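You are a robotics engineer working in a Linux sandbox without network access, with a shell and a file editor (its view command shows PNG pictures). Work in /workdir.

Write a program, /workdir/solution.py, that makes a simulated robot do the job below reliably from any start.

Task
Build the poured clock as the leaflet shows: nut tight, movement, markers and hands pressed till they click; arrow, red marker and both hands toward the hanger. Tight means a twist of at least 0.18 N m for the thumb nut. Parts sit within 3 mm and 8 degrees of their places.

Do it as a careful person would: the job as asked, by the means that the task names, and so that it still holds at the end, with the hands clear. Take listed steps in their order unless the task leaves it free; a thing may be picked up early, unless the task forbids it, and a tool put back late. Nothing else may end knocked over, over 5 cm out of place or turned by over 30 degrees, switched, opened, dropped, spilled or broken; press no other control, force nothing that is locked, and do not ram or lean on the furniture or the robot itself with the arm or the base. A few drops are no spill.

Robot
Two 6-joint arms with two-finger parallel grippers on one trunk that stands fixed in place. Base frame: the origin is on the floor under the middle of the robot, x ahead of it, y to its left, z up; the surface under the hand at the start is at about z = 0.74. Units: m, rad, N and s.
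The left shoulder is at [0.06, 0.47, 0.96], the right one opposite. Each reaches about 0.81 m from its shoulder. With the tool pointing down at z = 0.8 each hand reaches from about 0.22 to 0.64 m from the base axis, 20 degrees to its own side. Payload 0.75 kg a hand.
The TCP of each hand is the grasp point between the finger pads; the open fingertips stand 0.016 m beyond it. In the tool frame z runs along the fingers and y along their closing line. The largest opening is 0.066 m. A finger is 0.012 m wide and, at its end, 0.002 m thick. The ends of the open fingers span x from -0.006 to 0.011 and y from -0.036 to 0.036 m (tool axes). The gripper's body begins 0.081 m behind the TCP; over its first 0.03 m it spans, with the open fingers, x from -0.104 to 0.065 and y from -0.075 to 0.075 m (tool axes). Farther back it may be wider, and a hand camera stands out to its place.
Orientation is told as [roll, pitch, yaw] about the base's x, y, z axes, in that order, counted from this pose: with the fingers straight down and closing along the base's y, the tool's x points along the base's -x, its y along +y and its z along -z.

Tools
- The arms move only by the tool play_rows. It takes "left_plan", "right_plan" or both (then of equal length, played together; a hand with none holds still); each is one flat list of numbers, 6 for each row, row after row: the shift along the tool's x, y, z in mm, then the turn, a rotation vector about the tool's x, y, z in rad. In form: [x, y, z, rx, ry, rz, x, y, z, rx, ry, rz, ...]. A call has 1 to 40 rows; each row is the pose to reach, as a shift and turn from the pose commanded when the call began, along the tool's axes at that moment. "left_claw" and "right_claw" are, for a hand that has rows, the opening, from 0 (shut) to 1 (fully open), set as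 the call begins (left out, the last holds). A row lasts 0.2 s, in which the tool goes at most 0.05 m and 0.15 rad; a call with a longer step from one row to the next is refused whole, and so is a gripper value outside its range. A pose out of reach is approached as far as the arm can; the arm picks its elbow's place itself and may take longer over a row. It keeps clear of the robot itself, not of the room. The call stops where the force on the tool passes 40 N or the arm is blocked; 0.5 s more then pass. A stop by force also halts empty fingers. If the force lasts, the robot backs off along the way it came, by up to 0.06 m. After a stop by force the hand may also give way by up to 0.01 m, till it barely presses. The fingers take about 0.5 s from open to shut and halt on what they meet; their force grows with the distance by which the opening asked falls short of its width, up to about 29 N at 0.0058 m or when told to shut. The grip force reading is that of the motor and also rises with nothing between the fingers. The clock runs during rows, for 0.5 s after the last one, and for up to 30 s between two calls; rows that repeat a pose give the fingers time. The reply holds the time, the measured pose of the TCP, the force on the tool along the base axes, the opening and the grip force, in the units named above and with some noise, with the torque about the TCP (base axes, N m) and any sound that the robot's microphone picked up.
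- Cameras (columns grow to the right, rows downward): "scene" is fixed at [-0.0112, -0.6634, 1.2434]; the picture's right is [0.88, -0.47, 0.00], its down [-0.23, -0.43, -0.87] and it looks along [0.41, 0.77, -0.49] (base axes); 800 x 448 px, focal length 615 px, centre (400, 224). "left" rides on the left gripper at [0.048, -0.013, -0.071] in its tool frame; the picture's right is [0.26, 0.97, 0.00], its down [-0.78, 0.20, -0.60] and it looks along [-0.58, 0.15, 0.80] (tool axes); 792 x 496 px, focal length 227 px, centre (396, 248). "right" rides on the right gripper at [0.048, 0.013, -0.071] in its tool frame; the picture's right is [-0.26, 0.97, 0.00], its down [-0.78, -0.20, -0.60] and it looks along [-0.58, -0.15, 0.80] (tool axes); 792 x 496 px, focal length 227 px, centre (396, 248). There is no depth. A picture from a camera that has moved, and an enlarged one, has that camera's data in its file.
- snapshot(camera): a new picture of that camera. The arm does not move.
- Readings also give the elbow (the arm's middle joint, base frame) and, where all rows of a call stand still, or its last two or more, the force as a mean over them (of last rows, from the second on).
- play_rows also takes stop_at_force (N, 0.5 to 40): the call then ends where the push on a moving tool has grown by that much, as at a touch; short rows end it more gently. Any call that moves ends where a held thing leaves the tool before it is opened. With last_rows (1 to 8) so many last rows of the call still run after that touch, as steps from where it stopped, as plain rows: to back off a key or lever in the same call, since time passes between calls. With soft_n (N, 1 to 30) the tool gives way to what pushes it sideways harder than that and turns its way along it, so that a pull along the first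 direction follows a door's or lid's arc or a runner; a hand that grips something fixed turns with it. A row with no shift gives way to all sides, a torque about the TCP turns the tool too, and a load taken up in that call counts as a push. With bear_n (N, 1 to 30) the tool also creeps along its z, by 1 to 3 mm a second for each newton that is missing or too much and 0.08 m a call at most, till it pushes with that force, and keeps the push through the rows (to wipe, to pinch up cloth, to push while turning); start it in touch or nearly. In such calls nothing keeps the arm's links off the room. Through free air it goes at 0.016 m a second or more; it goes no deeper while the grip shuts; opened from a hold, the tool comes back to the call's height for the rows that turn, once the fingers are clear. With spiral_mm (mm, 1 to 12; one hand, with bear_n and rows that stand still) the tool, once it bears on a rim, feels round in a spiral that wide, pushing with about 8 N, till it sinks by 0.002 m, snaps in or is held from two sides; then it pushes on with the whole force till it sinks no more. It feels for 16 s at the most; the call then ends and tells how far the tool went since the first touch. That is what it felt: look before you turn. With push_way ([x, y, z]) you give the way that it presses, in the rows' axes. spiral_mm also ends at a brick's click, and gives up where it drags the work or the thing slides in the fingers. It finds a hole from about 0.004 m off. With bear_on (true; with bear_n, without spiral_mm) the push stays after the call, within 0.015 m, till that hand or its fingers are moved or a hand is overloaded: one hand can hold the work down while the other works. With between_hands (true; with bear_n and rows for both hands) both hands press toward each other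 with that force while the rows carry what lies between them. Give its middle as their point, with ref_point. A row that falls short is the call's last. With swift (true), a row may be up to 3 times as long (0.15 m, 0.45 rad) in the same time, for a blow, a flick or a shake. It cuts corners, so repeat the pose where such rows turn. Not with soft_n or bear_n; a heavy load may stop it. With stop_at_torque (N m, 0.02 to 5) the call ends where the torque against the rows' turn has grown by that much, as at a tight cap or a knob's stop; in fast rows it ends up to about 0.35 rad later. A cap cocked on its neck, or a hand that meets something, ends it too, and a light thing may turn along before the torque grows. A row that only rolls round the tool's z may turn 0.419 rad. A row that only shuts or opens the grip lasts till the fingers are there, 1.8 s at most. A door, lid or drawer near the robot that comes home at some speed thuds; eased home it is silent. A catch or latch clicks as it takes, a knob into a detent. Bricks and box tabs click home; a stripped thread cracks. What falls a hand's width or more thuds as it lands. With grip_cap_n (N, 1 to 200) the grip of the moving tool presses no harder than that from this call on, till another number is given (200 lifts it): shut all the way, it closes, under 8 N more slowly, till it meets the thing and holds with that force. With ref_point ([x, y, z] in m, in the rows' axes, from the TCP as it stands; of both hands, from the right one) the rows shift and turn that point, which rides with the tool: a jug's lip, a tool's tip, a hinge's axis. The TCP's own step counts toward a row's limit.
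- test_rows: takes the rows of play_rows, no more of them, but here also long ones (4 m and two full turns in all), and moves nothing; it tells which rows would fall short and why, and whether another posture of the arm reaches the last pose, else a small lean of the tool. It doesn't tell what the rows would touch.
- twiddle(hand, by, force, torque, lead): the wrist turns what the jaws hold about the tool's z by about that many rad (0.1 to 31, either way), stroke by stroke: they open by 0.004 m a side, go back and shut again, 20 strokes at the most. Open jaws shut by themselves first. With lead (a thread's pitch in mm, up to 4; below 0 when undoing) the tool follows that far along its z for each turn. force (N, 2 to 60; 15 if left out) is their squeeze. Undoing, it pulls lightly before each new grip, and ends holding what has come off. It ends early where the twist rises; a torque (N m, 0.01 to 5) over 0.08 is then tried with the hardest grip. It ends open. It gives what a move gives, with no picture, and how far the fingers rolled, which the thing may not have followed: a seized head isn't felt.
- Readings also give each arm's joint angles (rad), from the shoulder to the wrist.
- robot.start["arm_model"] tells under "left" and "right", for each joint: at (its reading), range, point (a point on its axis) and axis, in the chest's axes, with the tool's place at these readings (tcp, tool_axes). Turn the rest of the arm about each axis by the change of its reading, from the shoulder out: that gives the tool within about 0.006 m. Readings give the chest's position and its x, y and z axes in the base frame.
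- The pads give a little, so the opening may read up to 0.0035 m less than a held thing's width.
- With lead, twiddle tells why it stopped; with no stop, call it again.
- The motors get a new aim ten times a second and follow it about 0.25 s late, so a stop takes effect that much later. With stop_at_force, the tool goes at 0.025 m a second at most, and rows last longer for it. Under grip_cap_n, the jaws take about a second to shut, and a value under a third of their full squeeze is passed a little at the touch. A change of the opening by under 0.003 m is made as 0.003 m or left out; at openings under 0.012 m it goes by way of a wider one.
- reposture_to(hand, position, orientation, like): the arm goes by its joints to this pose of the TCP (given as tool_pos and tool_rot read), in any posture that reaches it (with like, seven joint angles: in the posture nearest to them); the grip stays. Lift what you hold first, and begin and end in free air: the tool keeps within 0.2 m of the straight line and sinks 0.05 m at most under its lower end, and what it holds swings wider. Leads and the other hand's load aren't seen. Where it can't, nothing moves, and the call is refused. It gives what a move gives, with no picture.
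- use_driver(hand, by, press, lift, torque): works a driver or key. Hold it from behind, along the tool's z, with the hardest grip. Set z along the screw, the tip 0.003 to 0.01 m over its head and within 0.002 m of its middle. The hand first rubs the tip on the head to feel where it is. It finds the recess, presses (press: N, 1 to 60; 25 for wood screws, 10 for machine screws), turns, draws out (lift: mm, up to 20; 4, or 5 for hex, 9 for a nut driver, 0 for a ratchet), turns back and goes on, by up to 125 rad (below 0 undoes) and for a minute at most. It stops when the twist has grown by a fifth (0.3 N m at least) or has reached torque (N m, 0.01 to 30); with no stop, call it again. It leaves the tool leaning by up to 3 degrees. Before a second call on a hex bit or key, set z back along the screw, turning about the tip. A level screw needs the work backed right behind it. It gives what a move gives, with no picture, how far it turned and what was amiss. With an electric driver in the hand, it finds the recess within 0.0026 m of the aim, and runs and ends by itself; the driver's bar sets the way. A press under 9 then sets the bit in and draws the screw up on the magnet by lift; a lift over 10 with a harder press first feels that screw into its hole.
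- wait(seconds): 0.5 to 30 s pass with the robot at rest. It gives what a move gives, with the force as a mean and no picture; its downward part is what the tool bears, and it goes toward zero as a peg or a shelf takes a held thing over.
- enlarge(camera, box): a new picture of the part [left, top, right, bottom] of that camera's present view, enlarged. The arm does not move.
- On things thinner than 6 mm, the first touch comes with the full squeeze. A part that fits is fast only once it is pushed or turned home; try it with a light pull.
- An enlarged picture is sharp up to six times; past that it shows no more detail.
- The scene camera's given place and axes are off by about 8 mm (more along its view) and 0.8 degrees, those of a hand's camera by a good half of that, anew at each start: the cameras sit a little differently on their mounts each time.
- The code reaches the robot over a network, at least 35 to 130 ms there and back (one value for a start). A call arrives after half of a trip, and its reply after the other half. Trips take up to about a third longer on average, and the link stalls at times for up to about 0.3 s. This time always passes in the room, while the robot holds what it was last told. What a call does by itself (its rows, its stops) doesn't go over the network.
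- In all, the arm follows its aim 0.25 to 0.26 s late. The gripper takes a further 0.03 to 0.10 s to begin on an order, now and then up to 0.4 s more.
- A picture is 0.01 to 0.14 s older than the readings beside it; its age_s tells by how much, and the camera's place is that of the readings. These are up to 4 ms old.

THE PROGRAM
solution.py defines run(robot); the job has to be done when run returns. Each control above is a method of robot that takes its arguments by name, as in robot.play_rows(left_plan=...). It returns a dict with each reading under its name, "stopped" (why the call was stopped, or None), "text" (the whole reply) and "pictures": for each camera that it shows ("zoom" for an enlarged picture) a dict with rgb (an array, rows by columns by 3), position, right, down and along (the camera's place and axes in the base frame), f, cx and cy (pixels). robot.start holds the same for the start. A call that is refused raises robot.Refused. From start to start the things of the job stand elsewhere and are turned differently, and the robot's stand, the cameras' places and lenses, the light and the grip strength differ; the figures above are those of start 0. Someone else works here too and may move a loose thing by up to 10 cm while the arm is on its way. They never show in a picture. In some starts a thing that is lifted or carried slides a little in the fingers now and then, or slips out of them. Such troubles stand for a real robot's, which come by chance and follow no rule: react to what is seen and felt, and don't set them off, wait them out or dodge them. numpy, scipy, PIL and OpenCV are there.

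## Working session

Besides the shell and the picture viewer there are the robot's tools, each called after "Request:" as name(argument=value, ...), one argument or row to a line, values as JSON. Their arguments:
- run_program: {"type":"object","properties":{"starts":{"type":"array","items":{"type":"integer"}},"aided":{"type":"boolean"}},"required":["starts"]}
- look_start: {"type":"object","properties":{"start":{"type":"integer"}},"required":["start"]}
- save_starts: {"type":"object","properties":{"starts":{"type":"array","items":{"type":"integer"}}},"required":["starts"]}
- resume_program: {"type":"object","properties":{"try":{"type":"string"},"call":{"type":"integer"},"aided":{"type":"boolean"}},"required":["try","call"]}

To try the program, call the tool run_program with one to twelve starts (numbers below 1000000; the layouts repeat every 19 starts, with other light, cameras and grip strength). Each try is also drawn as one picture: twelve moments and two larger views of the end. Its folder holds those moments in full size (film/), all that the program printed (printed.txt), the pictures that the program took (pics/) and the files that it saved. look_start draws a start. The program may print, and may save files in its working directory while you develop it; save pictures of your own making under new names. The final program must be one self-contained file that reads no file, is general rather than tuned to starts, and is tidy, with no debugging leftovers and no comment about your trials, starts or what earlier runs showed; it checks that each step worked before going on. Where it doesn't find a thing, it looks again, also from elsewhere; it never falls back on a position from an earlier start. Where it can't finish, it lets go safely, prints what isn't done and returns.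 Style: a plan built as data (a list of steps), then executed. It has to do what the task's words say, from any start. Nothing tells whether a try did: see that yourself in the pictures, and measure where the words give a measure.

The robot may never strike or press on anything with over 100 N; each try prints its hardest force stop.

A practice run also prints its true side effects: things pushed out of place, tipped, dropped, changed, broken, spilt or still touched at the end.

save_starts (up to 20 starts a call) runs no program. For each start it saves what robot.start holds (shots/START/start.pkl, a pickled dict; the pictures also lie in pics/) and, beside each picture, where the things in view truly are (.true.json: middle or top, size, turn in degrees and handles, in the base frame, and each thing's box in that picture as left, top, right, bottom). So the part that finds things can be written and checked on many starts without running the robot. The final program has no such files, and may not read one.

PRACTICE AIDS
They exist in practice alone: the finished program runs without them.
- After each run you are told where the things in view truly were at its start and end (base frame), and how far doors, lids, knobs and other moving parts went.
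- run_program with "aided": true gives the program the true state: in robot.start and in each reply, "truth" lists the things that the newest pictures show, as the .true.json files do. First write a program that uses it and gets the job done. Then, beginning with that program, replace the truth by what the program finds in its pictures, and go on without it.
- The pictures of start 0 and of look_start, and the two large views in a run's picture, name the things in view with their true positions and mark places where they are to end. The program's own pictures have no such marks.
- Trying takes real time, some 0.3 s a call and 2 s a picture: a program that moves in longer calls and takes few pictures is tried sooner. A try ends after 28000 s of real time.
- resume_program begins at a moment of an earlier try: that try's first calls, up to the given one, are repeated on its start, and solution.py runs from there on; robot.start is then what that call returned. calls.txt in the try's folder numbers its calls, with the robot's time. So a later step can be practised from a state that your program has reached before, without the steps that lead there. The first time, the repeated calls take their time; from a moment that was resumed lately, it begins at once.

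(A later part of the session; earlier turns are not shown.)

```bash
cd /workdir && cat src/d1_dial.py src/d2_things.py
```

```text
# ---------------------------------------------------------------- searching a plane

class Plan:
    """A view redrawn as seen from straight above, on a square patch of a level plane."""

    def __init__(self, view, centre, half, step):
        ticks = np.arange(-half, half + step / 2, step)
        self.step = step
        self.points = centre + np.stack([*np.meshgrid(ticks, ticks), np.zeros((len(ticks),) * 2)], -1)
        seen = apply(inverse(view.pose), self.points)
        self.valid = view.shows(seen.reshape(-1, 3), margin=1.5 * MM).reshape(seen.shape[:2])
        self.colours = np.log(sample(view.softened(step / length(seen[len(ticks) // 2, len(ticks) // 2])), view.pixels(seen)) + 12)

    def excess(self, tone):
        """By how much each point shows a tone more than most do."""
        values = self.colours @ tone
        return values - np.median(values[self.valid] if self.valid.any() else values)

    def mean(self, values, inner, outer):
        """Mean of the values over a ring round each point, and the share of that ring that is seen."""
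        size = int(outer / self.step) + 1
        radii = np.hypot(*np.mgrid[-size:size + 1, -size:size + 1]) * self.step
        kernel = ((radii >= inner) & (radii <= outer)).astype(np.float32)
        total, share = (cv2.filter2D(layer.astype(np.float32), -1, kernel / kernel.sum(), borderType=cv2.BORDER_CONSTANT)
                        for layer in (values * self.valid, self.valid))
        return total / np.maximum(share, 1e-3), share

    def discs(self, values, radius, least, seen_share=0.5, around=1.35):
        """Centres of discs in which the values exceed those around, the clearest first."""
        inside, share = self.mean(values, 0, 0.9 * radius)
        outside, rim_share = self.mean(values, 1.05 * radius, around * radius)
        score = np.where((share > seen_share) & (rim_share > 0.6 * seen_share), (inside - outside) * np.minimum(1, 0.7 + share / 2), 0)
        width = 2 * int(radius / self.step) + 1
        peaks = (score > least) & (score >= cv2.dilate(score, np.ones((width, width), np.uint8)))
        return self.points[peaks][np.argsort(-score[peaks])]


def colours_at(view, pose, points):
    """Logarithmic colours at points (mm) of a thing whose pose in the camera's frame is given, and which are seen."""
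    seen = apply(pose, np.asarray(points) * MM)
    return np.log(sample(view.image, view.pixels(seen)) + 12), view.shows(seen)


def best_heading(view, pose, spots, tone, count=180):
    """Turns a thing about its axis to where its spots show the tone most; also tells how clearly."""
    angles = np.arange(count) * 2 * np.pi / count
    colours, shown = colours_at(view, pose, np.vstack([spots @ turn_z(a).T for a in angles]))
    values, shown = (colours @ tone).reshape(count, -1), shown.reshape(count, -1)
    if not shown.any():
        return pose, 0.0
    scores = np.where(shown, values - np.median(values[shown]), 0).mean(1)
    scores = (scores + np.roll(scores, 1) + np.roll(scores, -1)) / 3
    return pose @ frame(turn_z(angles[scores.argmax()])), scores.max()


def ring(radius, height, count=36, at=(0.0, 0.0)):
    angles = np.arange(count) * 2 * np.pi / count
    return np.c_[at[0] + radius * np.cos(angles), at[1] + radius * np.sin(angles), np.full(count, float(height))]


def drum(radius, low, high, count=36, at=(0.0, 0.0)):
    return np.vstack([ring(radius, low, count, at), ring(radius, high, count, at)])


def block(xs, ys, zs):
    return np.array([[x, y, z] for x in xs for y in ys for z in zs], float)


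def facing(points, eye):
    return points[:, :2] @ eye[:2] > (points[:, :2] ** 2).sum(1)


# ---------------------------------------------------------------- the dial
# Every thing's frame has z up and x toward the hanger, the arrow, the twelve or the hand's tip.

DIAL_RADIUS = 100 * MM
PIN_CIRCLE = 78 * MM
PIN_HEIGHT = 6.5 * MM
PINS = [PIN_CIRCLE * way(-hour * 30 * DEG) for hour in range(12)]
DIAL_ROUND = [Piece(drum(100, -6, 0, 120), COOL, False, 160), Piece(ring(11, 0), LIGHT, False, 30)]
DIAL = [Piece(drum(100, -6, 0, 120), ANY, False, 160), DIAL_ROUND[1]] + [piece for pin in np.array(PINS) / MM for piece in (
    Piece(ring(5, 0, 24, pin), ANY, False, 20),
    Piece(np.vstack([drum(2, 0, 5, 12, pin), ring(1.1, 6.5, 12, pin)]), ANY, True, 8))]


def dial_places(view, centre, half):
    plan = Plan(view, centre, half, 3 * MM)
    return plan.discs(np.clip(plan.excess(COOL), 0.15, 0.55), DIAL_RADIUS, 0.09, 0.3)


def fit_dial(view, place):
    """The bare dial by its outline, its pins and its red disc, or None."""
    seen = fit_placed(view, DIAL_ROUND[:1], level(place), [20, 20, 15, 3, 3, 1], 22 * MM)
    seen = fit_placed(view, DIAL_ROUND, seen.pose, [5, 5, 5, 4, 4, 1], 4 * MM)
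    local, redness = best_heading(view, seen.local, ring(3.6, 0, 12, PINS[0] / MM), RED, 360)
    seen = fit_placed(view, DIAL, view.pose @ local, [3, 3, 3, 2, 2, 2], 1.5 * MM)
    return seen if redness > 0.5 and seen.quality > 0.45 and seen.count > 200 else None


class Pattern:
    """The dial's poured pattern, gathered from a few pictures; it gives the dial's exact pose in others."""

    STEP = 0.5 * MM
    SIZE = 440
    PATCH = 10

    def __init__(self, sighting):
        self.grid = self.points(np.stack(np.meshgrid(*[np.arange(self.SIZE)] * 2), -1))
        self.sift = cv2.SIFT_create(1500)
        self.keys, self.looks = np.zeros((0, 2)), np.zeros((0, 128), np.float32)
        self.detail = np.zeros((self.SIZE, self.SIZE), np.float32)
        self.add(sighting)

    def add(self, sighting):
        """Takes over what a picture shows much more clearly than the earlier ones did, as where they had glare."""
        def contrast(detail):
            return cv2.GaussianBlur(detail ** 2, (0, 0), 10)

        shade = self.flatten(sighting.view, sighting.local)
        shown = sighting.view.shows(apply(sighting.local, self.grid).reshape(-1, 3), margin=3 * MM).reshape(shade.shape)
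        shown = cv2.erode(shown.astype(np.uint8), np.ones((15, 15), np.uint8)) > 0
        detail = self.details(shade) * shown
        clearer = shown & (contrast(detail) > 3 * contrast(self.detail))
        self.detail = np.where(clearer, detail, self.detail)
        keys, looks = self.features(shade, clearer)
        self.keys, self.looks = np.vstack([self.keys, keys]), np.vstack([self.looks, looks])
        spots = np.mgrid[20:self.SIZE - 20:11, 20:self.SIZE - 20:11].reshape(2, -1).T
        points = self.points(spots)
        keep = (length(points) < DIAL_RADIUS - 6 * MM) & (length(points[:, None] - PINS).min(1) > 9 * MM)
        self.spots = np.array([s for s in spots[keep] if self.patch(self.detail, s, self.PATCH).std() > 3])

    def points(self, spots):
        flat = (np.asarray(spots, float) - (self.SIZE - 1) / 2) * self.STEP
        return np.concatenate([flat, np.zeros_like(flat[..., :1])], -1)

    def flatten(self, view, pose):
        image = view.softened(self.STEP / max(pose[2, 3], 0.1)) @ np.float32([0.6, 0.4, 0])
        return sample(image, view.pixels(apply(pose, self.grid)))

    def features(self, shade, where=True):
        where = where & (length(self.grid) < DIAL_RADIUS - 3 * MM)
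        keys, looks = self.sift.detectAndCompute(shade.astype(np.uint8), where.astype(np.uint8))
        return np.reshape([key.pt for key in keys], (-1, 2)), looks if keys else self.looks[:0]

    @staticmethod
    def details(shade):
        return cv2.GaussianBlur(shade, (0, 0), 1.0) - cv2.GaussianBlur(shade, (0, 0), 5)

    @staticmethod
    def patch(image, spot, half):
        return image[spot[1] - half:spot[1] + half + 1, spot[0] - half:spot[0] + half + 1]

    def rough_pose(self, view, pose, prior):
        keys, looks = self.features(self.flatten(view, pose))
        pairs = cv2.BFMatcher().knnMatch(self.looks, looks, k=2) if len(keys) > 5 else []
        pairs = [best for best, second in pairs if best.distance < 0.8 * second.distance]
        if len(pairs) < 6:
            return pose
        own, other = self.keys[[m.queryIdx for m in pairs]], keys[[m.trainIdx for m in pairs]]
        motion, agree = cv2.estimateAffinePartial2D(own, other, ransacReprojThreshold=5.0)
        if motion is None or agree.sum() < 6 or abs(np.log(length(motion[:, 0]))) > 0.3:
            return pose
        middle = self.points(motion @ [(self.SIZE - 1) / 2, (self.SIZE - 1) / 2, 1])
        moved, agree = pose @ level(middle, bearing(motion[:, 0])), agree.ravel() > 0
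        pixels = view.pixels(apply(pose, self.points(other[agree])))
        return fit_points(view, self.points(own[agree]), pixels, moved, prior, 2.0)[0]

    def matches(self, view, pose, reach):
        detail, own, other = self.details(self.flatten(view, pose)), [], []
        for spot in self.spots[view.shows(apply(pose, self.points(self.spots)), margin=2.5 * MM, border=8)]:
            fit = cv2.matchTemplate(self.patch(detail, spot, self.PATCH + reach), self.patch(self.detail, spot, self.PATCH), cv2.TM_CCOEFF_NORMED)
            _, best, _, (x, y) = cv2.minMaxLoc(fit)
            if best > 0.8 and 0 < min(x, y) and max(x, y) < 2 * reach:
                near = fit[y - 1:y + 2, x - 1:x + 2]
                mixed = (near[0, 0] + near[2, 2] - near[0, 2] - near[2, 0]) / 4
                bend = np.array([[near[1] @ [1, -2, 1], mixed], [mixed, near[:, 1] @ [1, -2, 1]]])
                if np.linalg.eigvalsh(bend).max() < -0.025:
                    own.append(spot)
                    other.append(spot + [x - reach, y - reach] - np.linalg.solve(bend, [near[1, 2] - near[1, 0], near[2, 1] - near[0, 1]]) / 2)
        return np.reshape(own, (-1, 2)), np.reshape(other, (-1, 2))

    def find(self, view, guess, spread=(20, 20, 8, 3, 3, 20)):
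        """The dial near a guessed pose in the room, or None."""
        camera = view.pose
        prior = belief(spread, camera[:3, :3].T)
        pose = self.rough_pose(view, inverse(camera) @ guess, prior)
        for reach in (8, 3):
            own, other = self.matches(view, pose, reach)
            if len(own) < 8:
                return None
            pixels = view.pixels(apply(pose, self.points(other)))
            blur = max(0.3, 0.08 * MM * view.focal / np.median(apply(pose, self.points(own))[:, 2]))
            pose, information, good = fit_points(view, self.points(own), pixels, pose, prior, blur)
        return Sighting(view, pose, information, good.mean(), int(good.sum())) if good.sum() >= 8 and good.mean() > 0.5 else None

# ---------------------------------------------------------------- the other things

TABLE = 0.740
TRAY = 0.744
STAND_FACE = 0.7945
CASE_FLOOR = 8 * MM
CASE_RIM = 26 * MM
FACE = 32 * MM
FULL_GRIP = 200


def rounded_box(middle, half, height, radius):
    ball = np.vstack([ring(radius * np.cos(a), radius * np.sin(a), 12) for a in np.linspace(-np.pi / 2, np.pi / 2, 5)])
    corners = block((middle - half + radius, middle + half - radius), (radius - half, half - radius), (radius, height - radius))
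    return (corners[:, None] + ball).reshape(-1, 3)


def off_notch(points, eye):
    return np.abs(np.arctan2(points[:, 1], points[:, 0])) > 0.16


def marker_shape(radius, tone):
    dome = np.vstack([ring(radius * np.cos(a), 9 + 1.5 * np.sin(a)) for a in (0, 0.4, 0.8, 1.2)])
    return [Piece(drum(radius, 0, 9), ANY, marks=48), Piece(dome, tone, marks=48)]


def blade(root, shoulder, widest, tip):
    return Piece([[x, side * y, 1.5] for x, y in ((0, root), (shoulder, widest), (tip, 0)) for side in (1, -1)], LIGHT, marks=70)


CASE_ROUND = [Piece(drum(75, 0, 26, 72), WARM, False, 100, off_notch), Piece(ring(66, 26, 72), DARK, False, 70, off_notch)]
HANGER = [Piece(block((70, 122), (-11, 11), (3,)), WARM, False, 60, lambda points, eye: points[:, 0] > 84)]
CRADLE = [Piece(block((-36.4, 26.4), (side * 28.6, side * 31.4), (14.7,)), LIGHT, False, 40) for side in (1, -1)] + [
    Piece(block((end * 28.6 - 5, end * 31.4 - 5), (side * 14.2, side * 28), (14.7,)), LIGHT, False, 16,
          lambda points, eye: np.abs(points[:, 1]) < 27) for side in (1, -1) for end in (1, -1)]
CASE_OUTSIDE = HANGER + [Piece(drum(74.5, 0, 26, 72), marks=0)] + CASE_ROUND
CASE = CASE_OUTSIDE + CRADLE
SPINDLE = [Piece(drum(3.7, 18, 31.5, 16), WARM, marks=24), Piece(drum(3.4, 31.5, 38.5, 16), WARM, marks=20),
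           Piece(drum(2.65, 38.5, 47.6, 16), ANY, marks=24),
           Piece(np.vstack([drum(1.75, 47.6, 52.1, 16), ring(0.9, 53.6, 16)]), ANY, marks=16)]
MOVEMENT = [Piece(rounded_box(-5, 28, 18, 2.5), DARK, marks=100),
            Piece([[11.6, 7.4, 18], [11.6, -7.4, 18], [21.8, 0, 18]], RED, False, 36)] + SPINDLE


def case_places(view, centre, half):
    plan = Plan(view, centre + 0.02 * UP, half, 3 * MM)
    return [place - 0.02 * UP for place in plan.discs(np.clip(plan.colours @ WARM, 0.1, 0.65), 75 * MM, 0.12, 0.4)]


def fit_case(view, place):
    seen = fit_placed(view, CASE_ROUND[:1], level(place), [15, 15, 4, 1, 1, 1], 15 * MM)
    seen = fit_placed(view, CASE_ROUND, seen.pose, [5, 5, 4, 1, 1, 1], 4 * MM)
    local, warmth = best_heading(view, seen.local, block((96, 106, 116), (-8, -4, 0, 4, 8), (3,)), WARM)
    seen = fit_placed(view, CASE, view.pose @ local, [3, 3, 3, 1, 1, 3], 2.5 * MM)
    return seen if warmth > 0.25 and seen.quality > 0.5 and seen.count > 100 else None


def movement_places(view, centre, half):
    plan = Plan(view, centre + 0.014 * UP, half, 2 * MM)
    return [place - 0.014 * UP for place in plan.discs(plan.colours @ DARK, 29 * MM, 0.3, 0.6, 1.6)]


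def fit_movement(view, place):
    spots = np.mgrid[-36:37:1.5, -36:37:1.5, 18:19].reshape(3, -1).T
    colours, shown = colours_at(view, inverse(view.pose) @ level(place), spots)
    red = shown & (colours @ RED > 0.6) & (colours[:, 1] - colours[:, 2] < 0.4)
    if red.sum() < 5:
        return None
    arrow = np.median(spots[red], 0) * [MM, MM, 0]
    fits = []
    for angle in bearing(arrow) + np.array([0, -0.4, 0.4]):
        guess = level(place + arrow - 15 * MM * way(angle), angle)
        seen = fit_placed(view, MOVEMENT[:2], guess, [5, 5, 4, 1, 1, 20], 8 * MM)
        fits.append(fit_placed(view, MOVEMENT, seen.pose, [3, 3, 3, 1, 1, 5], 1.5 * MM))
    seen = max(fits, key=lambda fit: fit.quality)
    return seen if seen.quality > 0.55 and seen.count > 70 else None


class Kind:
    """A kind of small part: its shape, its size (mm) and the tone by which it stands out."""

    def __init__(self, name, shape, radius, height, tone, least, looks_right, grip=3, pointed=False):
        self.name, self.shape, self.radius, self.height = name, shape, radius * MM, height * MM
        self.tone, self.least, self.looks_right, self.pointed = tone, least, looks_right, pointed
        self.grip, self.squeeze = grip * MM, FULL_GRIP if height > 5 else 8

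    def places(self, plan):
        return plan.discs(plan.colours @ self.tone, self.radius, self.least, 0.7, 1.8)

    def colour_fits(self, sighting):
        (top, shown), (ground, bare) = (colours_at(sighting.view, sighting.local, ring(share * self.radius / MM, height / MM, 16))
                                        for share, height in ((0.7, self.height), (2.0, 0.0)))
        if shown.sum() < 4 or bare.sum() < 4:
            return False
        colour = np.median(top[shown], 0)
        return self.looks_right(colour, colour @ LIGHT - np.median(ground[bare] @ LIGHT))

    def fit(self, view, guess, slack):
        """The part standing near a guessed pose, or None."""
        seen = fit_placed(view, self.shape[self.pointed:], guess, [slack / MM, slack / MM, 3, 1, 1, 10], slack)
        pose = seen.pose
        if self.pointed:
            spots = block(np.arange(14, 38, 3), (-2, 0, 2), (1.5,))
            pose = view.pose @ best_heading(view, seen.local, spots, LIGHT)[0]
        seen = fit_placed(view, self.shape, pose, [2, 2, 2, 0.7, 0.7, 6], 1.2 * MM)
        return seen if seen.quality > 0.6 and seen.count > 25 and self.colour_fits(seen) else None


def is_white(colour, lighter):
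    return abs(colour @ WARM) < 0.3 and lighter > -0.15


def is_brass(colour, lighter):
    return colour[1] - colour[2] > 0.4 and colour[0] - colour[1] < 0.5


def is_red(colour, lighter):
    return colour[0] - colour[1] > 0.5


def is_black(colour, lighter):
    return abs(colour @ WARM) < 0.3 and lighter < -0.25


WASHER = Kind("rubber washer", [Piece(drum(14, 0, 4), DARK, marks=72)], 14, 4, DARK, 0.3, is_black, 0.5)
NUT = Kind("thumb nut", [Piece(drum(12.7, 0, 9), ANY, marks=60), Piece(ring(12.7, 9), WARM, marks=60), Piece(ring(4.3, 9), ANY, False, 24)],
           13, 9, WARM, 0.3, is_brass, 5.5)
RED_MARKER = Kind("red marker", marker_shape(8.5, RED), 8.5, 9, RED, 0.35, is_red)
BRASS_MARKER = Kind("brass marker", marker_shape(8.5, WARM), 8.5, 9, WARM, 0.3, is_brass)
WHITE_MARKER = Kind("white marker", marker_shape(6.5, LIGHT), 6.5, 9, LIGHT, 0.06, is_white)
HOUR_HAND = Kind("hour hand", [blade(3.5, 34.3, 5.5, 47.7), Piece(drum(9, 0, 8.5), ANY, marks=48),
                               Piece(ring(9, 8.5), LIGHT, marks=48), Piece(ring(2.8, 8.5), DARK, False, 16)],
                 9, 8.5, LIGHT, 0.06, is_white, pointed=True)
MINUTE_HAND = Kind("minute hand", [blade(4, 49.5, 4, 68.7), Piece(drum(7, 0, 8.7), ANY, marks=48),
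                                   Piece(np.vstack([ring(7, 8.7), ring(5.6, 10.2)]), WARM, marks=48)],
                   7, 9, WARM, 0.25, is_brass, pointed=True)
KINDS = [WASHER, NUT, RED_MARKER, BRASS_MARKER, HOUR_HAND, MINUTE_HAND, WHITE_MARKER]


def parts_in(view, kinds, centre, half):
    """The small parts that stand round a centre on the table, as (kind, sighting) pairs."""
    plan = Plan(view, centre + 11 * MM * UP, half, 1.25 * MM)
    found = []
    for kind in kinds:
        for top in kind.places(plan)[:25]:
            seen = kind.fit(view, level(top - kind.height * UP), 4 * MM)
            if seen:
                found.append((kind, seen))
    kept = []
    for kind, seen in sorted(found, key=lambda pair: -pair[1].quality):
        if all(length((seen.pose - other.pose)[:2, 3]) > 11 * MM for _, other in kept):
            kept.append((kind, seen))
    return kept
```

```bash
cd /workdir && ls runs | tail -30 && grep -E "STEP|hold|!!|>>>>|push (2|3)" runs/031_start24/log.txt | cut -c1-170 | head -130
```

```text
015_start0
016_start0
017_start0
018_start0
019_start0
020_start0
021_start0
022_start0
023_start0
024_start0
025_start0
026_start0
027_start0
028_start0
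029_start1
029_start8
030_start1
030_start12
030_start14
030_start3
030_start7
030_start8
031_start19
031_start21
031_start23
031_start24
031_start26
031_start27
031_start31
031_start32
[0 0s] ==== STEP 0 find the cameras on the hands
[0 0s] ==== STEP 1 study the dial
[15 25s] ==== STEP 2 set the case ready
[35 47s] ==== STEP 3 press the movement into the case
[59 76s]    !! play_rows snap None
[59 76s]       push 20  [-0.5  1.5 -0.4] tilt 1.2 h-0.1 F[-0.8, 1.4, -0.7] w54.9
[61 78s] ==== STEP 4 lay the dial on the case
[84 108s] ==== STEP 5 bring the arms into line
[93 126s] ==== STEP 6 slip on the washer
[95 129s]    hold right pitch 16 first 60 last 60 cost 0.6
[109 148s] ==== STEP 7 slip on the thumb nut
[113 155s]    hold right pitch 28 first 30 last 60 cost 1.8
[121 165s]    !! play_rows None stopped in row 8 (right hand): the held thing left the tool; the commanded pose is now the measured one
[121 165s] >>>> slip on the thumb nut: stopped in row 8 (right hand): the held thing left the tool; the commanded pose is now the measured one
[129 173s]    hold right pitch 16 first 40 last 60 cost 0.6
[144 191s] ==== STEP 8 tighten the thumb nut
[199 288s]    !! play_rows None stopped in row 21 (left hand): the torque grew by the amount asked; the commanded pose is now the measured one
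[206 296s]    !! play_rows None stopped in row 3 (left hand): the torque grew by the amount asked; the commanded pose is now the measured one
[213 302s] ==== STEP 9 press on the red marker
[213 302s]    hold right pitch 28 first 60 last 60 cost 1.8
[231 329s]       push 20  [-0.4 -1.7  1.1] tilt 1.0 h0.3 F[3.7, 6.7, -1.4] w15.7
[232 331s]    !! play_rows snap, pop None
[232 331s]       push 28  [-1.1 -2.6 -1.1] tilt 0.7 h0.3 F[3.9, 5.8, -0.4] w15.7
[233 332s]    !! play_rows snap None
[234 333s] ==== STEP 10 press on the brass marker at 9
[234 333s]    hold right pitch 28 first 60 last 70 cost 1.9
[250 350s]       push 20  [-0.4 -0.9  1. ] tilt 0.7 h-0.1 F[3.0, 6.3, -2.6] w15.7
[251 352s]    !! play_rows snap None
[251 352s]       push 28  [-1.2 -3.4 -0.9] tilt 1.0 h-0.0 F[1.8, 4.6, -0.8] w15.7
[253 354s] ==== STEP 11 press on the brass marker at 6
[253 354s]    hold right pitch 4 first 90 last 110 cost 0.4
[266 369s]    !! play_rows snap None
[266 369s]       push 20  [-0.1 -0.2 -0.3] tilt 1.3 h-0.1 F[1.7, 3.1, -2.7] w16.0
[268 371s] ==== STEP 12 press on the brass marker at 3
[268 371s]    hold right pitch 0 first 10 last 10 cost 0.2
[278 385s]    !! play_rows snap None
[278 385s]       push 20  [ 0.1 -0.1  0.3] tilt 1.7 h0.4 F[-1.3, -2.0, -4.2] w15.9
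[280 387s] ==== STEP 13 press on the white marker at 10
[280 387s]    hold left pitch 16 first -50 last 0 cost 1.0
[293 406s]    !! play_rows snap None
[293 406s]       push 20  [-1.8  0.6  0.7] tilt 0.6 h0.6 F[-0.1, -0.5, -3.7] w12.0
[295 408s] ==== STEP 14 press on the white marker at 8
[295 408s]    hold right pitch 20 first 70 last 70 cost 0.9
[313 428s]    !! ["right hand out of reach, approached as far as the arm can: row 3 (row 3: the arm would meet the robot's body; short by 0.007 m and 0.017 rad)"]
[313 428s]       push 20  [-1.  -1.5  1.1] tilt 0.5 h-0.4 F[0.8, 2.4, 13.4] w11.9
[315 430s]    !! play_rows snap None
[315 430s]    !! ["right hand out of reach, approached as far as the arm can: row 2 (row 2: the arm would meet the robot's body; short by 0.005 m and 0.017 rad)"]
[315 430s]       push 28  [-1.3 -1.9  0.2] tilt 0.6 h-0.5 F[0.8, -0.2, 15.9] w11.9
[318 433s] ==== STEP 15 press on the white marker at 11
[318 433s]    hold left pitch 28 first -70 last -30 cost 1.8
[335 456s]       push 20  [-0.5  0.5  1.3] tilt 0.7 h0.1 F[1.5, -3.8, -0.7] w11.6
[336 458s]    !! play_rows snap None
[336 458s]       push 28  [-0.7  0.6  0.1] tilt 0.8 h0.5 F[0.1, -3.7, -3.4] w11.7
[338 460s] ==== STEP 16 press on the white marker at 7
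[338 460s]    hold right pitch 8 first 70 last 90 cost 0.4
[361 485s]    !! play_rows snap None
[361 485s]       push 20  [-0.1  0.   2.3] tilt 1.0 h0.1 F[-2.0, -5.5, -1.5] w11.5
[363 487s] ==== STEP 17 press on the white marker at 1
[363 487s]    hold right pitch 20 first 60 last 60 cost 0.9
[379 505s]    !! play_rows snap None
[379 505s]       push 20  [-0.2 -1.1  0.5] tilt 0.4 h0.1 F[5.0, 8.8, -0.2] w11.8
[381 507s] ==== STEP 18 press on the white marker at 5
[381 507s]    hold right pitch 0 first -20 last -50 cost 0.7
[395 523s]    !! play_rows snap None
[395 523s]       push 20  [-0.1  0.2  0.9] tilt 0.8 h-0.2 F[2.5, 3.8, -2.5] w11.8
[397 526s] ==== STEP 19 press on the white marker at 2
[397 526s]    hold right pitch 12 first 40 last 40 cost 0.4
[415 547s]    !! play_rows snap None
[415 547s]       push 20  [-0.7 -0.3  0.6] tilt 1.6 h-0.5 F[2.6, 3.9, -3.3] w12.0
[417 549s] ==== STEP 20 press on the white marker at 4
[417 549s]    hold right pitch 0 first -20 last -20 cost 0.4
[430 564s]    !! play_rows snap None
[430 564s]       push 20  [-0.2  0.1  1.7] tilt 0.4 h-0.2 F[-3.1, -5.7, -2.5] w11.6
[432 566s] ==== STEP 21 press on the hour hand
[432 566s]    hold right pitch 16 first 20 last 40 cost 0.7
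[446 582s]    !! play_rows snap None
[446 582s]       push 20  [-0.6 -3.1  0.4] tilt 1.0 h-1.0 F[-1.8, -0.2, -1.8] w15.8
[448 584s] ==== STEP 22 press on the minute hand
[448 584s]    hold right pitch 16 first 20 last 40 cost 0.6
[461 600s]    !! play_rows snap None
[461 600s]       push 20  [-0.2  0.8  0.5] tilt 1.4 h-0.4 F[2.1, 4.3, -0.7] w12.5
[463 602s] >>>> The clock is built.
[464 605s] >>>> end; sim 605 real 1176 s
```

```bash
cd /workdir && ls runs/031_start24 | head -20; ls runs/031_start24/film; cat runs/031_start24/printed.txt | tail -20
```

```text
calls.txt
ck_0015.pkl
ck_0035.pkl
ck_0061.pkl
ck_0084.pkl
ck_0093.pkl
ck_0109.pkl
ck_0144.pkl
ck_0213.pkl
ck_0234.pkl
ck_0253.pkl
ck_0268.pkl
ck_0280.pkl
ck_0295.pkl
ck_0318.pkl
ck_0338.pkl
ck_0363.pkl
ck_0381.pkl
ck_0397.pkl
ck_0417.pkl
00_0s.png
01_28s.png
02_52s.png
03_87s.png
04_115s.png
05_151s.png
06_189s.png
07_240s.png
08_309s.png
09_406s.png
10_501s.png
11_605s.png
[121] slip on the thumb nut: stopped in row 8 (right hand): the held thing left the tool; the commanded pose is now the measured one
[463] The clock is built.
[464] end; sim 605 real 1176 s
```

View /workdir/runs/031_start24/film/11_605s.png

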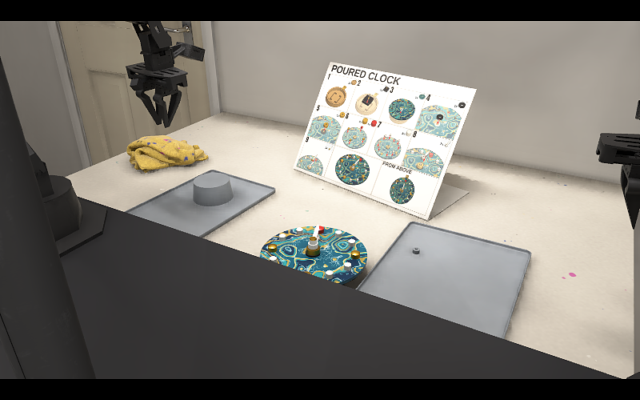

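```bash
cd /workdir && ls runs/031_start24 | grep -v -E "^ck_|^ov_" ; ls runs/*.png 2>/dev/null | tail -3; nproc; free -g
```

```text
calls.txt
film
film.png
follow.pkl
log.pkl
log.txt
pics
printed.txt
solution.py
2
               total        used        free      shared  buff/cache   available
Mem:               3           0           3           0           0           3
Swap:              0           0           0
```

```bash
cd /workdir && for d in runs/031_* runs/030_*; do echo "== $d"; awk '/STEP 4/,/STEP 5/' $d/log.txt 2>/dev/null | grep -E "dial|lined|take|!!|>>>>" | cut -c1-175 | tail -n +4 | head -14; done
```

```text
== runs/031_start19
[100 120s]    located [438.1 373.4 795.4] h8.5 t0.2 moved [ 0.7 -1.1  0.9] | true poured dial [0.447, 0.381] h9 t0 z[0.784, 0.801]
[103 123s]    take [ 0.4 -1.1 -0.5] mm [-0.2 -0.1 -0.1] deg F[3.9, 0.5, -0.2] w25.0
[105 124s]     dial [437.9 371.5 830.1] h8.1 t0.3 | [ 0.7 -1.1  0.2] mm [-0.  -0.1  0. ] deg n313
[106 128s]    !! play_rows None stopped in row 11 (left hand): the held thing left the tool; the commanded pose is now the measured one
[106 128s] >>>> lay the dial on the case: stopped in row 11 (left hand): the held thing left the tool; the commanded pose is now the measured one
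[111 133s]     dial None
[115 136s]     dial [360.5 127.6 763.3] h13.6 t11.0 | [-0.2  8.3 -8.7] mm [-9.3  5.9  6. ] deg n519
[115 136s]    checked dial False [39.7 99.4 -6.5] mm [-9.8  5.1 -4.2] deg [([0.375, 0.134, 0.763], -75.0, 11, [0.727, 0.799], [0.2, 0.2, 0.017])] [([0.358, 0.041, 0.753], -71.
[117 140s]     dial [362.5 129.1 763.6] h13.8 t10.9 | [2.1 1.5 0.3] mm [-0.  -0.2  0.2] deg n351
[119 141s]     dial [362.6 129.5 764.2] h13.8 t10.9 | [0.1 0.4 0.6] mm [0. 0. 0.] deg n315
[119 141s]    located [362.6 129.5 764.2] h13.8 t10.9 moved [2.2 1.8 0.9] | true poured dial [0.375, 0.134] h15 t11 z[0.727, 0.799]
[122 144s]    take [ 0.6 -0.4  0.8] mm [0.2 0.3 0.2] deg F[-1.0, 0.7, 0.7] w23.8
[124 146s]     dial [362.1 129.6 820.3] h13.9 t0.2 | [-0.5 -1.  -0.1] mm [-0.4 -0.1  0.2] deg n297
[126 148s]     dial [319.4  29.6 818.1] h18.2 t0.6 | [-0.  0. -0.] mm [-0.  0.  0.] deg n296
== runs/031_start21
[65 88s]    located [472.1 457.  795.3] h-3.9 t0.1 moved [ 0.7 -0.5  0.8] | true poured dial [0.479, 0.463] h-3 t0 z[0.784, 0.801]
[68 91s]    take [ 0.2 -0.1  0.6] mm [ 0.2 -0.1 -0.1] deg F[0.5, 0.5, 0.2] w24.7
[70 92s]     dial [473.6 457.4 830.3] h-4.1 t0.5 | [ 0.4 -0.2  0. ] mm [ 0.  -0.1  0.1] deg n278
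[72 96s]     dial [326.9  65.1 817.3] h21.7 t0.6 | [-0.1 -0.1 -0. ] mm [-0.1  0.2 -0.1] deg n288
[79 105s]     dial [328.1  67.7 781.8] h22.9 t3.8 | [1.3 0.7 5.2] mm [-3.2 -2.8  1. ] deg n265
[81 106s]     dial [326.9  66.9 808.1] h22.2 t0.2 | [ 0. -0. -0.] mm [ 0. -0.  0.] deg n274
[89 115s]     dial [327.   67.1 775.7] h22.4 t1.4 | [0.9 0.4 0.2] mm [ 0.5 -1.6  0.6] deg n261
[91 117s]     dial [327.8  66.2 769.3] h22.0 t0.2 | [0.2 0.1 0.2] mm [-0.  -0.3  0.1] deg n256
[95 123s]     dial [326.7  65.7 768.7] h21.9 t0.4 | [-1.2 -0.4 -0.6] mm [ 0.4 -0.  -0.1] deg n469
[95 123s]    checked dial True [-0.5 -0.2 -0.2] mm [ 0.4 -0.  -0.3] deg [([0.339, 0.069, 0.77], -68.0, 0, [0.761, 0.778], [0.2, 0.2, 0.017])] [([0.36, 0.079, 0.753], -68.0, 0,
== runs/031_start23
[71 92s]    located [448.4 407.6 794.7] h-8.5 t0.1 moved [ 0.1 -0.2  0.2] | true poured dial [0.454, 0.416] h-8 t0 z[0.784, 0.801]
[74 95s]    take [-1.9 -0.2  0.7] mm [ 0.1  0.  -0.2] deg F[-0.9, -0.1, 0.1] w24.6
[76 96s]     dial [448.2 407.9 831.9] h-8.9 t1.1 | [-0.  -0.7  1.9] mm [-1.3  0.3  0. ] deg n272
[77 99s]    !! play_rows None stopped in row 6 (left hand): the held thing left the tool; the commanded pose is now the measured one
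[77 99s] >>>> lay the dial on the case: stopped in row 6 (left hand): the held thing left the tool; the commanded pose is now the measured one
[82 104s]     dial [408.2 310.2 774.7] h-4.2 t17.5 | [-40.1 -97.6 -57.2] mm [16.5 -6.   5.2] deg n316
[82 104s]    checked dial False [ 80.9 239.7   2. ] mm [ 17.6  -1.4 -25.4] deg [([0.416, 0.319, 0.773], -92.0, 17, [0.729, 0.818], [0.2, 0.2, 0.017])] [([0.361, 0.087, 0.753],
[86 110s]     dial [408.5 310.3 775.1] h-4.3 t17.5 | [0.4 0.1 0.4] mm [-0.  -0.1 -0. ] deg n309
[88 111s]     dial [408.6 310.5 774.8] h-4.2 t17.6 | [ 0.1  0.1 -0.3] mm [0.  0.  0.1] deg n278
[88 111s]    located [408.6 310.5 774.8] h-4.2 t17.6 moved [0.4 0.2 0.1] | true poured dial [0.416, 0.319] h-2 t17 z[0.729, 0.818]
[93 116s]    take [-0.9 -0.  -0.9] mm [ 0.5 -0.  -0.3] deg F[-1.0, 1.1, 0.2] w24.9
[94 117s]    !! play_rows None stopped in row 3 (left hand): the held thing left the tool; the commanded pose is now the measured one
[94 117s] >>>> lay the dial on the case: stopped in row 3 (left hand): the held thing left the tool; the commanded pose is now the measured one
[99 122s]     dial [407.  288.8 771.7] h-6.6 t15.4 | [ -1.6 -21.7  -3. ] mm [14.8 -4.3 -2. ] deg n426
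== runs/031_start24
[67 86s]    located [448.1 416.8 795.1] h-3.8 t0.1 moved [-0.4  0.2  0.6] | true poured dial [0.44, 0.417] h-4 t0 z[0.784, 0.801]
[70 89s]    take [-0.3 -0.7  0.5] mm [ 0.1  0.1 -0.1] deg F[-0.5, 0.8, 0.0] w24.6
[72 90s]     dial [449.5 416.3 828.3] h-3.7 t0.3 | [ 0.  -1.  -0.7] mm [0.1 0.  0.1] deg n254
[74 94s]     dial [320.3  67.9 818.4] h18.0 t0.6 | [-0.2 -0.   0. ] mm [-0.1  0.2 -0.1] deg n262
[78 100s]     dial [318.9  68.7 779.6] h18.6 t0.5 | [0.4 0.1 0.6] mm [-0.3 -0.7  0.3] deg n244
[80 102s]     dial [320.1  67.5 772. ] h18.5 t0.5 | [-0.   0.   0.3] mm [-0.2 -0.1 -0. ] deg n236
[84 108s]     dial [319.8  68.1 771.2] h18.5 t0.1 | [-0.3  0.5 -0.8] mm [ 0.  0. -0.] deg n458
[84 108s]    checked dial True [-0.3 -0.1  0.2] mm [ 0.   0.  -0.4] deg [([0.313, 0.069, 0.77], -71.0, 0, [0.761, 0.778], [0.2, 0.2, 0.017])] [([0.335, 0.077, 0.753], -71.0, 0
== runs/031_start26
[68 83s]    located [463.  446.7 794. ] h14.7 t0.1 moved [-0.4  0.3 -0.5] | true poured dial [0.457, 0.434] h13 t0 z[0.784, 0.801]
[71 86s]    take [-0.8 -0.4  0.2] mm [0.1 0.1 0.1] deg F[1.6, 0.4, 0.1] w25.0
[73 87s]     dial [464.7 448.8 828.3] h14.8 t0.5 | [ 0.2 -0.2 -0.2] mm [ 0.1 -0.1  0. ] deg n230
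[75 91s]     dial [321.2  76.9 823.3] h20.4 t0.4 | [-0.2 -0.   0.1] mm [-0.1  0.2 -0.1] deg n244
[79 97s]     dial [322.6  77.9 786.7] h20.8 t4.3 | [0.1 0.3 6. ] mm [-4.4 -1.5  0.1] deg n217
[81 98s]     dial [322.6  78.3 813.6] h20.7 t0.2 | [-0. -0. -0.] mm [ 0.  0. -0.] deg n230
[84 102s]    !! play_rows None stopped in row 5 (left hand): the held thing left the tool; the commanded pose is now the measured one
[84 102s] >>>> lay the dial on the case: stopped in row 5 (left hand): the held thing left the tool; the commanded pose is now the measured one
[89 108s]     dial [301.3 144.4 782.5] h20.6 t21.8 | [-21.4  66.1 -31. ] mm [-21.5  -3.9   0.6] deg n325
[89 108s]    checked dial False [-22.9  67.9   9. ] mm [-21.5  -3.9   0.4] deg [([0.287, 0.136, 0.779], -69.0, 22, [0.728, 0.83], [0.2, 0.2, 0.017])] [([0.33, 0.079, 0.753], -
[91 112s]     dial [300.4 143.8 782.5] h20.5 t21.8 | [-0.9 -0.6 -0. ] mm [ 0.1  0.  -0.1] deg n263
[93 113s]     dial [299.7 143.2 782.8] h20.3 t21.7 | [-0.7 -0.6  0.4] mm [-0.   0.1 -0.1] deg n173
[93 113s]    located [299.7 143.2 782.8] h20.3 t21.7 moved [-1.5 -1.2  0.3] | true poured dial [0.287, 0.136] h21 t22 z[0.728, 0.83]
[95 115s]    take [ 1.1 -1.8  3.1] mm [-0.3 -0.2 -0.3] deg F[-8.9, 11.0, 19.9] w39.8
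== runs/031_start27
[77 91s]    located [438.7 496.6 793.7] h-8.4 t0.1 moved [-0.4  0.5 -0.8] | true poured dial [0.442, 0.489] h-9 t0 z[0.784, 0.801]
[80 94s]    take [-0.1  0.3  0.3] mm [ 0.1 -0.  -0.2] deg F[2.7, 1.4, 0.2] w24.3
[82 95s]     dial [439.3 498.9 834.1] h-8.6 t3.5 | [-0.2  0.4  5.6] mm [-4.   0.6 -0.1] deg n207
[84 99s]     dial [325.7 174.5 823.6] h24.2 t0.4 | [-0.2 -0.1  0. ] mm [-0.1  0.2 -0.1] deg n225
[92 108s]     dial [325.4 174.  784.4] h24.0 t2.3 | [-0.6 -0.2  3. ] mm [-2.4 -0.2 -0.4] deg n201
[94 109s]     dial [326.7 173.6 775.1] h24.2 t2.3 | [-0.9 -0.2  4. ] mm [-2.1 -1.1 -0.5] deg n190
[98 115s]     dial [327.2 174.9 772.8] h24.4 t0.2 | [ 0.5  1.2 -2.3] mm [-0.2 -0.1  0.2] deg n436
[98 115s]    checked dial True [0.1 0.  0. ] mm [-0.2 -0.1 -0.5] deg [([0.325, 0.169, 0.77], -66.0, 0, [0.761, 0.778], [0.2, 0.2, 0.017])] [([0.346, 0.179, 0.753], -66.0, 0, [
== runs/031_start31
[66 90s]    located [449.8 472.1 795.4] h-9.7 t0.1 moved [0.1 0.  0.9] | true poured dial [0.447, 0.474] h-10 t0 z[0.784, 0.801]
[69 93s]    take [-0.1 -0.6  0.9] mm [ 0.   0.1 -0.3] deg F[-1.7, 0.0, -0.1] w24.7
[71 94s]     dial [451.2 474.  828.4] h-9.9 t0.7 | [-0.2 -0.9 -0.1] mm [ 0.2  0.  -0. ] deg n267
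[73 98s]     dial [325.2 118.  821.9] h26.3 t0.5 | [-0.2 -0.1 -0. ] mm [-0.2  0.3 -0.1] deg n281
[77 104s]     dial [326.6 118.2 779.2] h26.8 t0.3 | [-0.  -0.   0.6] mm [-0.5 -0.2 -0. ] deg n264
[79 106s]     dial [327.1 117.8 772.5] h26.9 t0.4 | [0.2 0.1 0.8] mm [-0.5 -0.3  0.1] deg n253
[83 112s]     dial [326.7 117.3 772.1] h26.8 t0.3 | [-0.4 -0.5 -0.4] mm [-0.1  0.2 -0.1] deg n466
[83 112s]    checked dial True [-0.3 -0.2  0. ] mm [-0.1  0.2 -0.4] deg [([0.326, 0.119, 0.77], -63.0, 0, [0.761, 0.778], [0.2, 0.2, 0.017])] [([0.347, 0.13, 0.753], -63.0, 0,
== runs/031_start32
[61 87s]    located [465.1 318.5 795. ] h5.8 t0.0 moved [ 0.  -0.2  0.5] | true poured dial [0.467, 0.319] h6 t0 z[0.784, 0.801]
[64 90s]    take [-0.7 -0.6  0.5] mm [ 0.   0.1 -0. ] deg F[1.1, 0.0, -0.2] w24.6
[66 91s]     dial [465.1 318.5 829.4] h5.6 t0.2 | [ 0.4 -0.8 -0. ] mm [ 0.  -0.1  0. ] deg n277
[68 95s]     dial [324.7 -16.3 820.5] h26.5 t0.8 | [-0.3 -0.1  0.1] mm [-0.2  0.3 -0.2] deg n284
[73 102s]     dial [327.  -14.7 780.8] h27.0 t1.9 | [0.  0.1 3.1] mm [-2.2 -1.1  0. ] deg n265
[75 103s]     dial [327.9 -15.7 771.5] h27.0 t0.0 | [-0.   0.   0.1] mm [-0.1 -0.  -0. ] deg n250
[79 111s]     dial [327.6 -16.3 771.2] h27.0 t0.1 | [-0.2 -0.6 -0.3] mm [ 0.1  0.  -0. ] deg n478
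[79 111s]    checked dial True [-0.2 -0.1  0.1] mm [ 0.1  0.  -0.2] deg [([0.33, -0.016, 0.77], -63.0, 0, [0.761, 0.778], [0.2, 0.2, 0.017])] [([0.35, -0.005, 0.753], -63.0, 0
== runs/030_start1
== runs/030_start12
== runs/030_start14
== runs/030_start3
== runs/030_start7
== runs/030_start8
```

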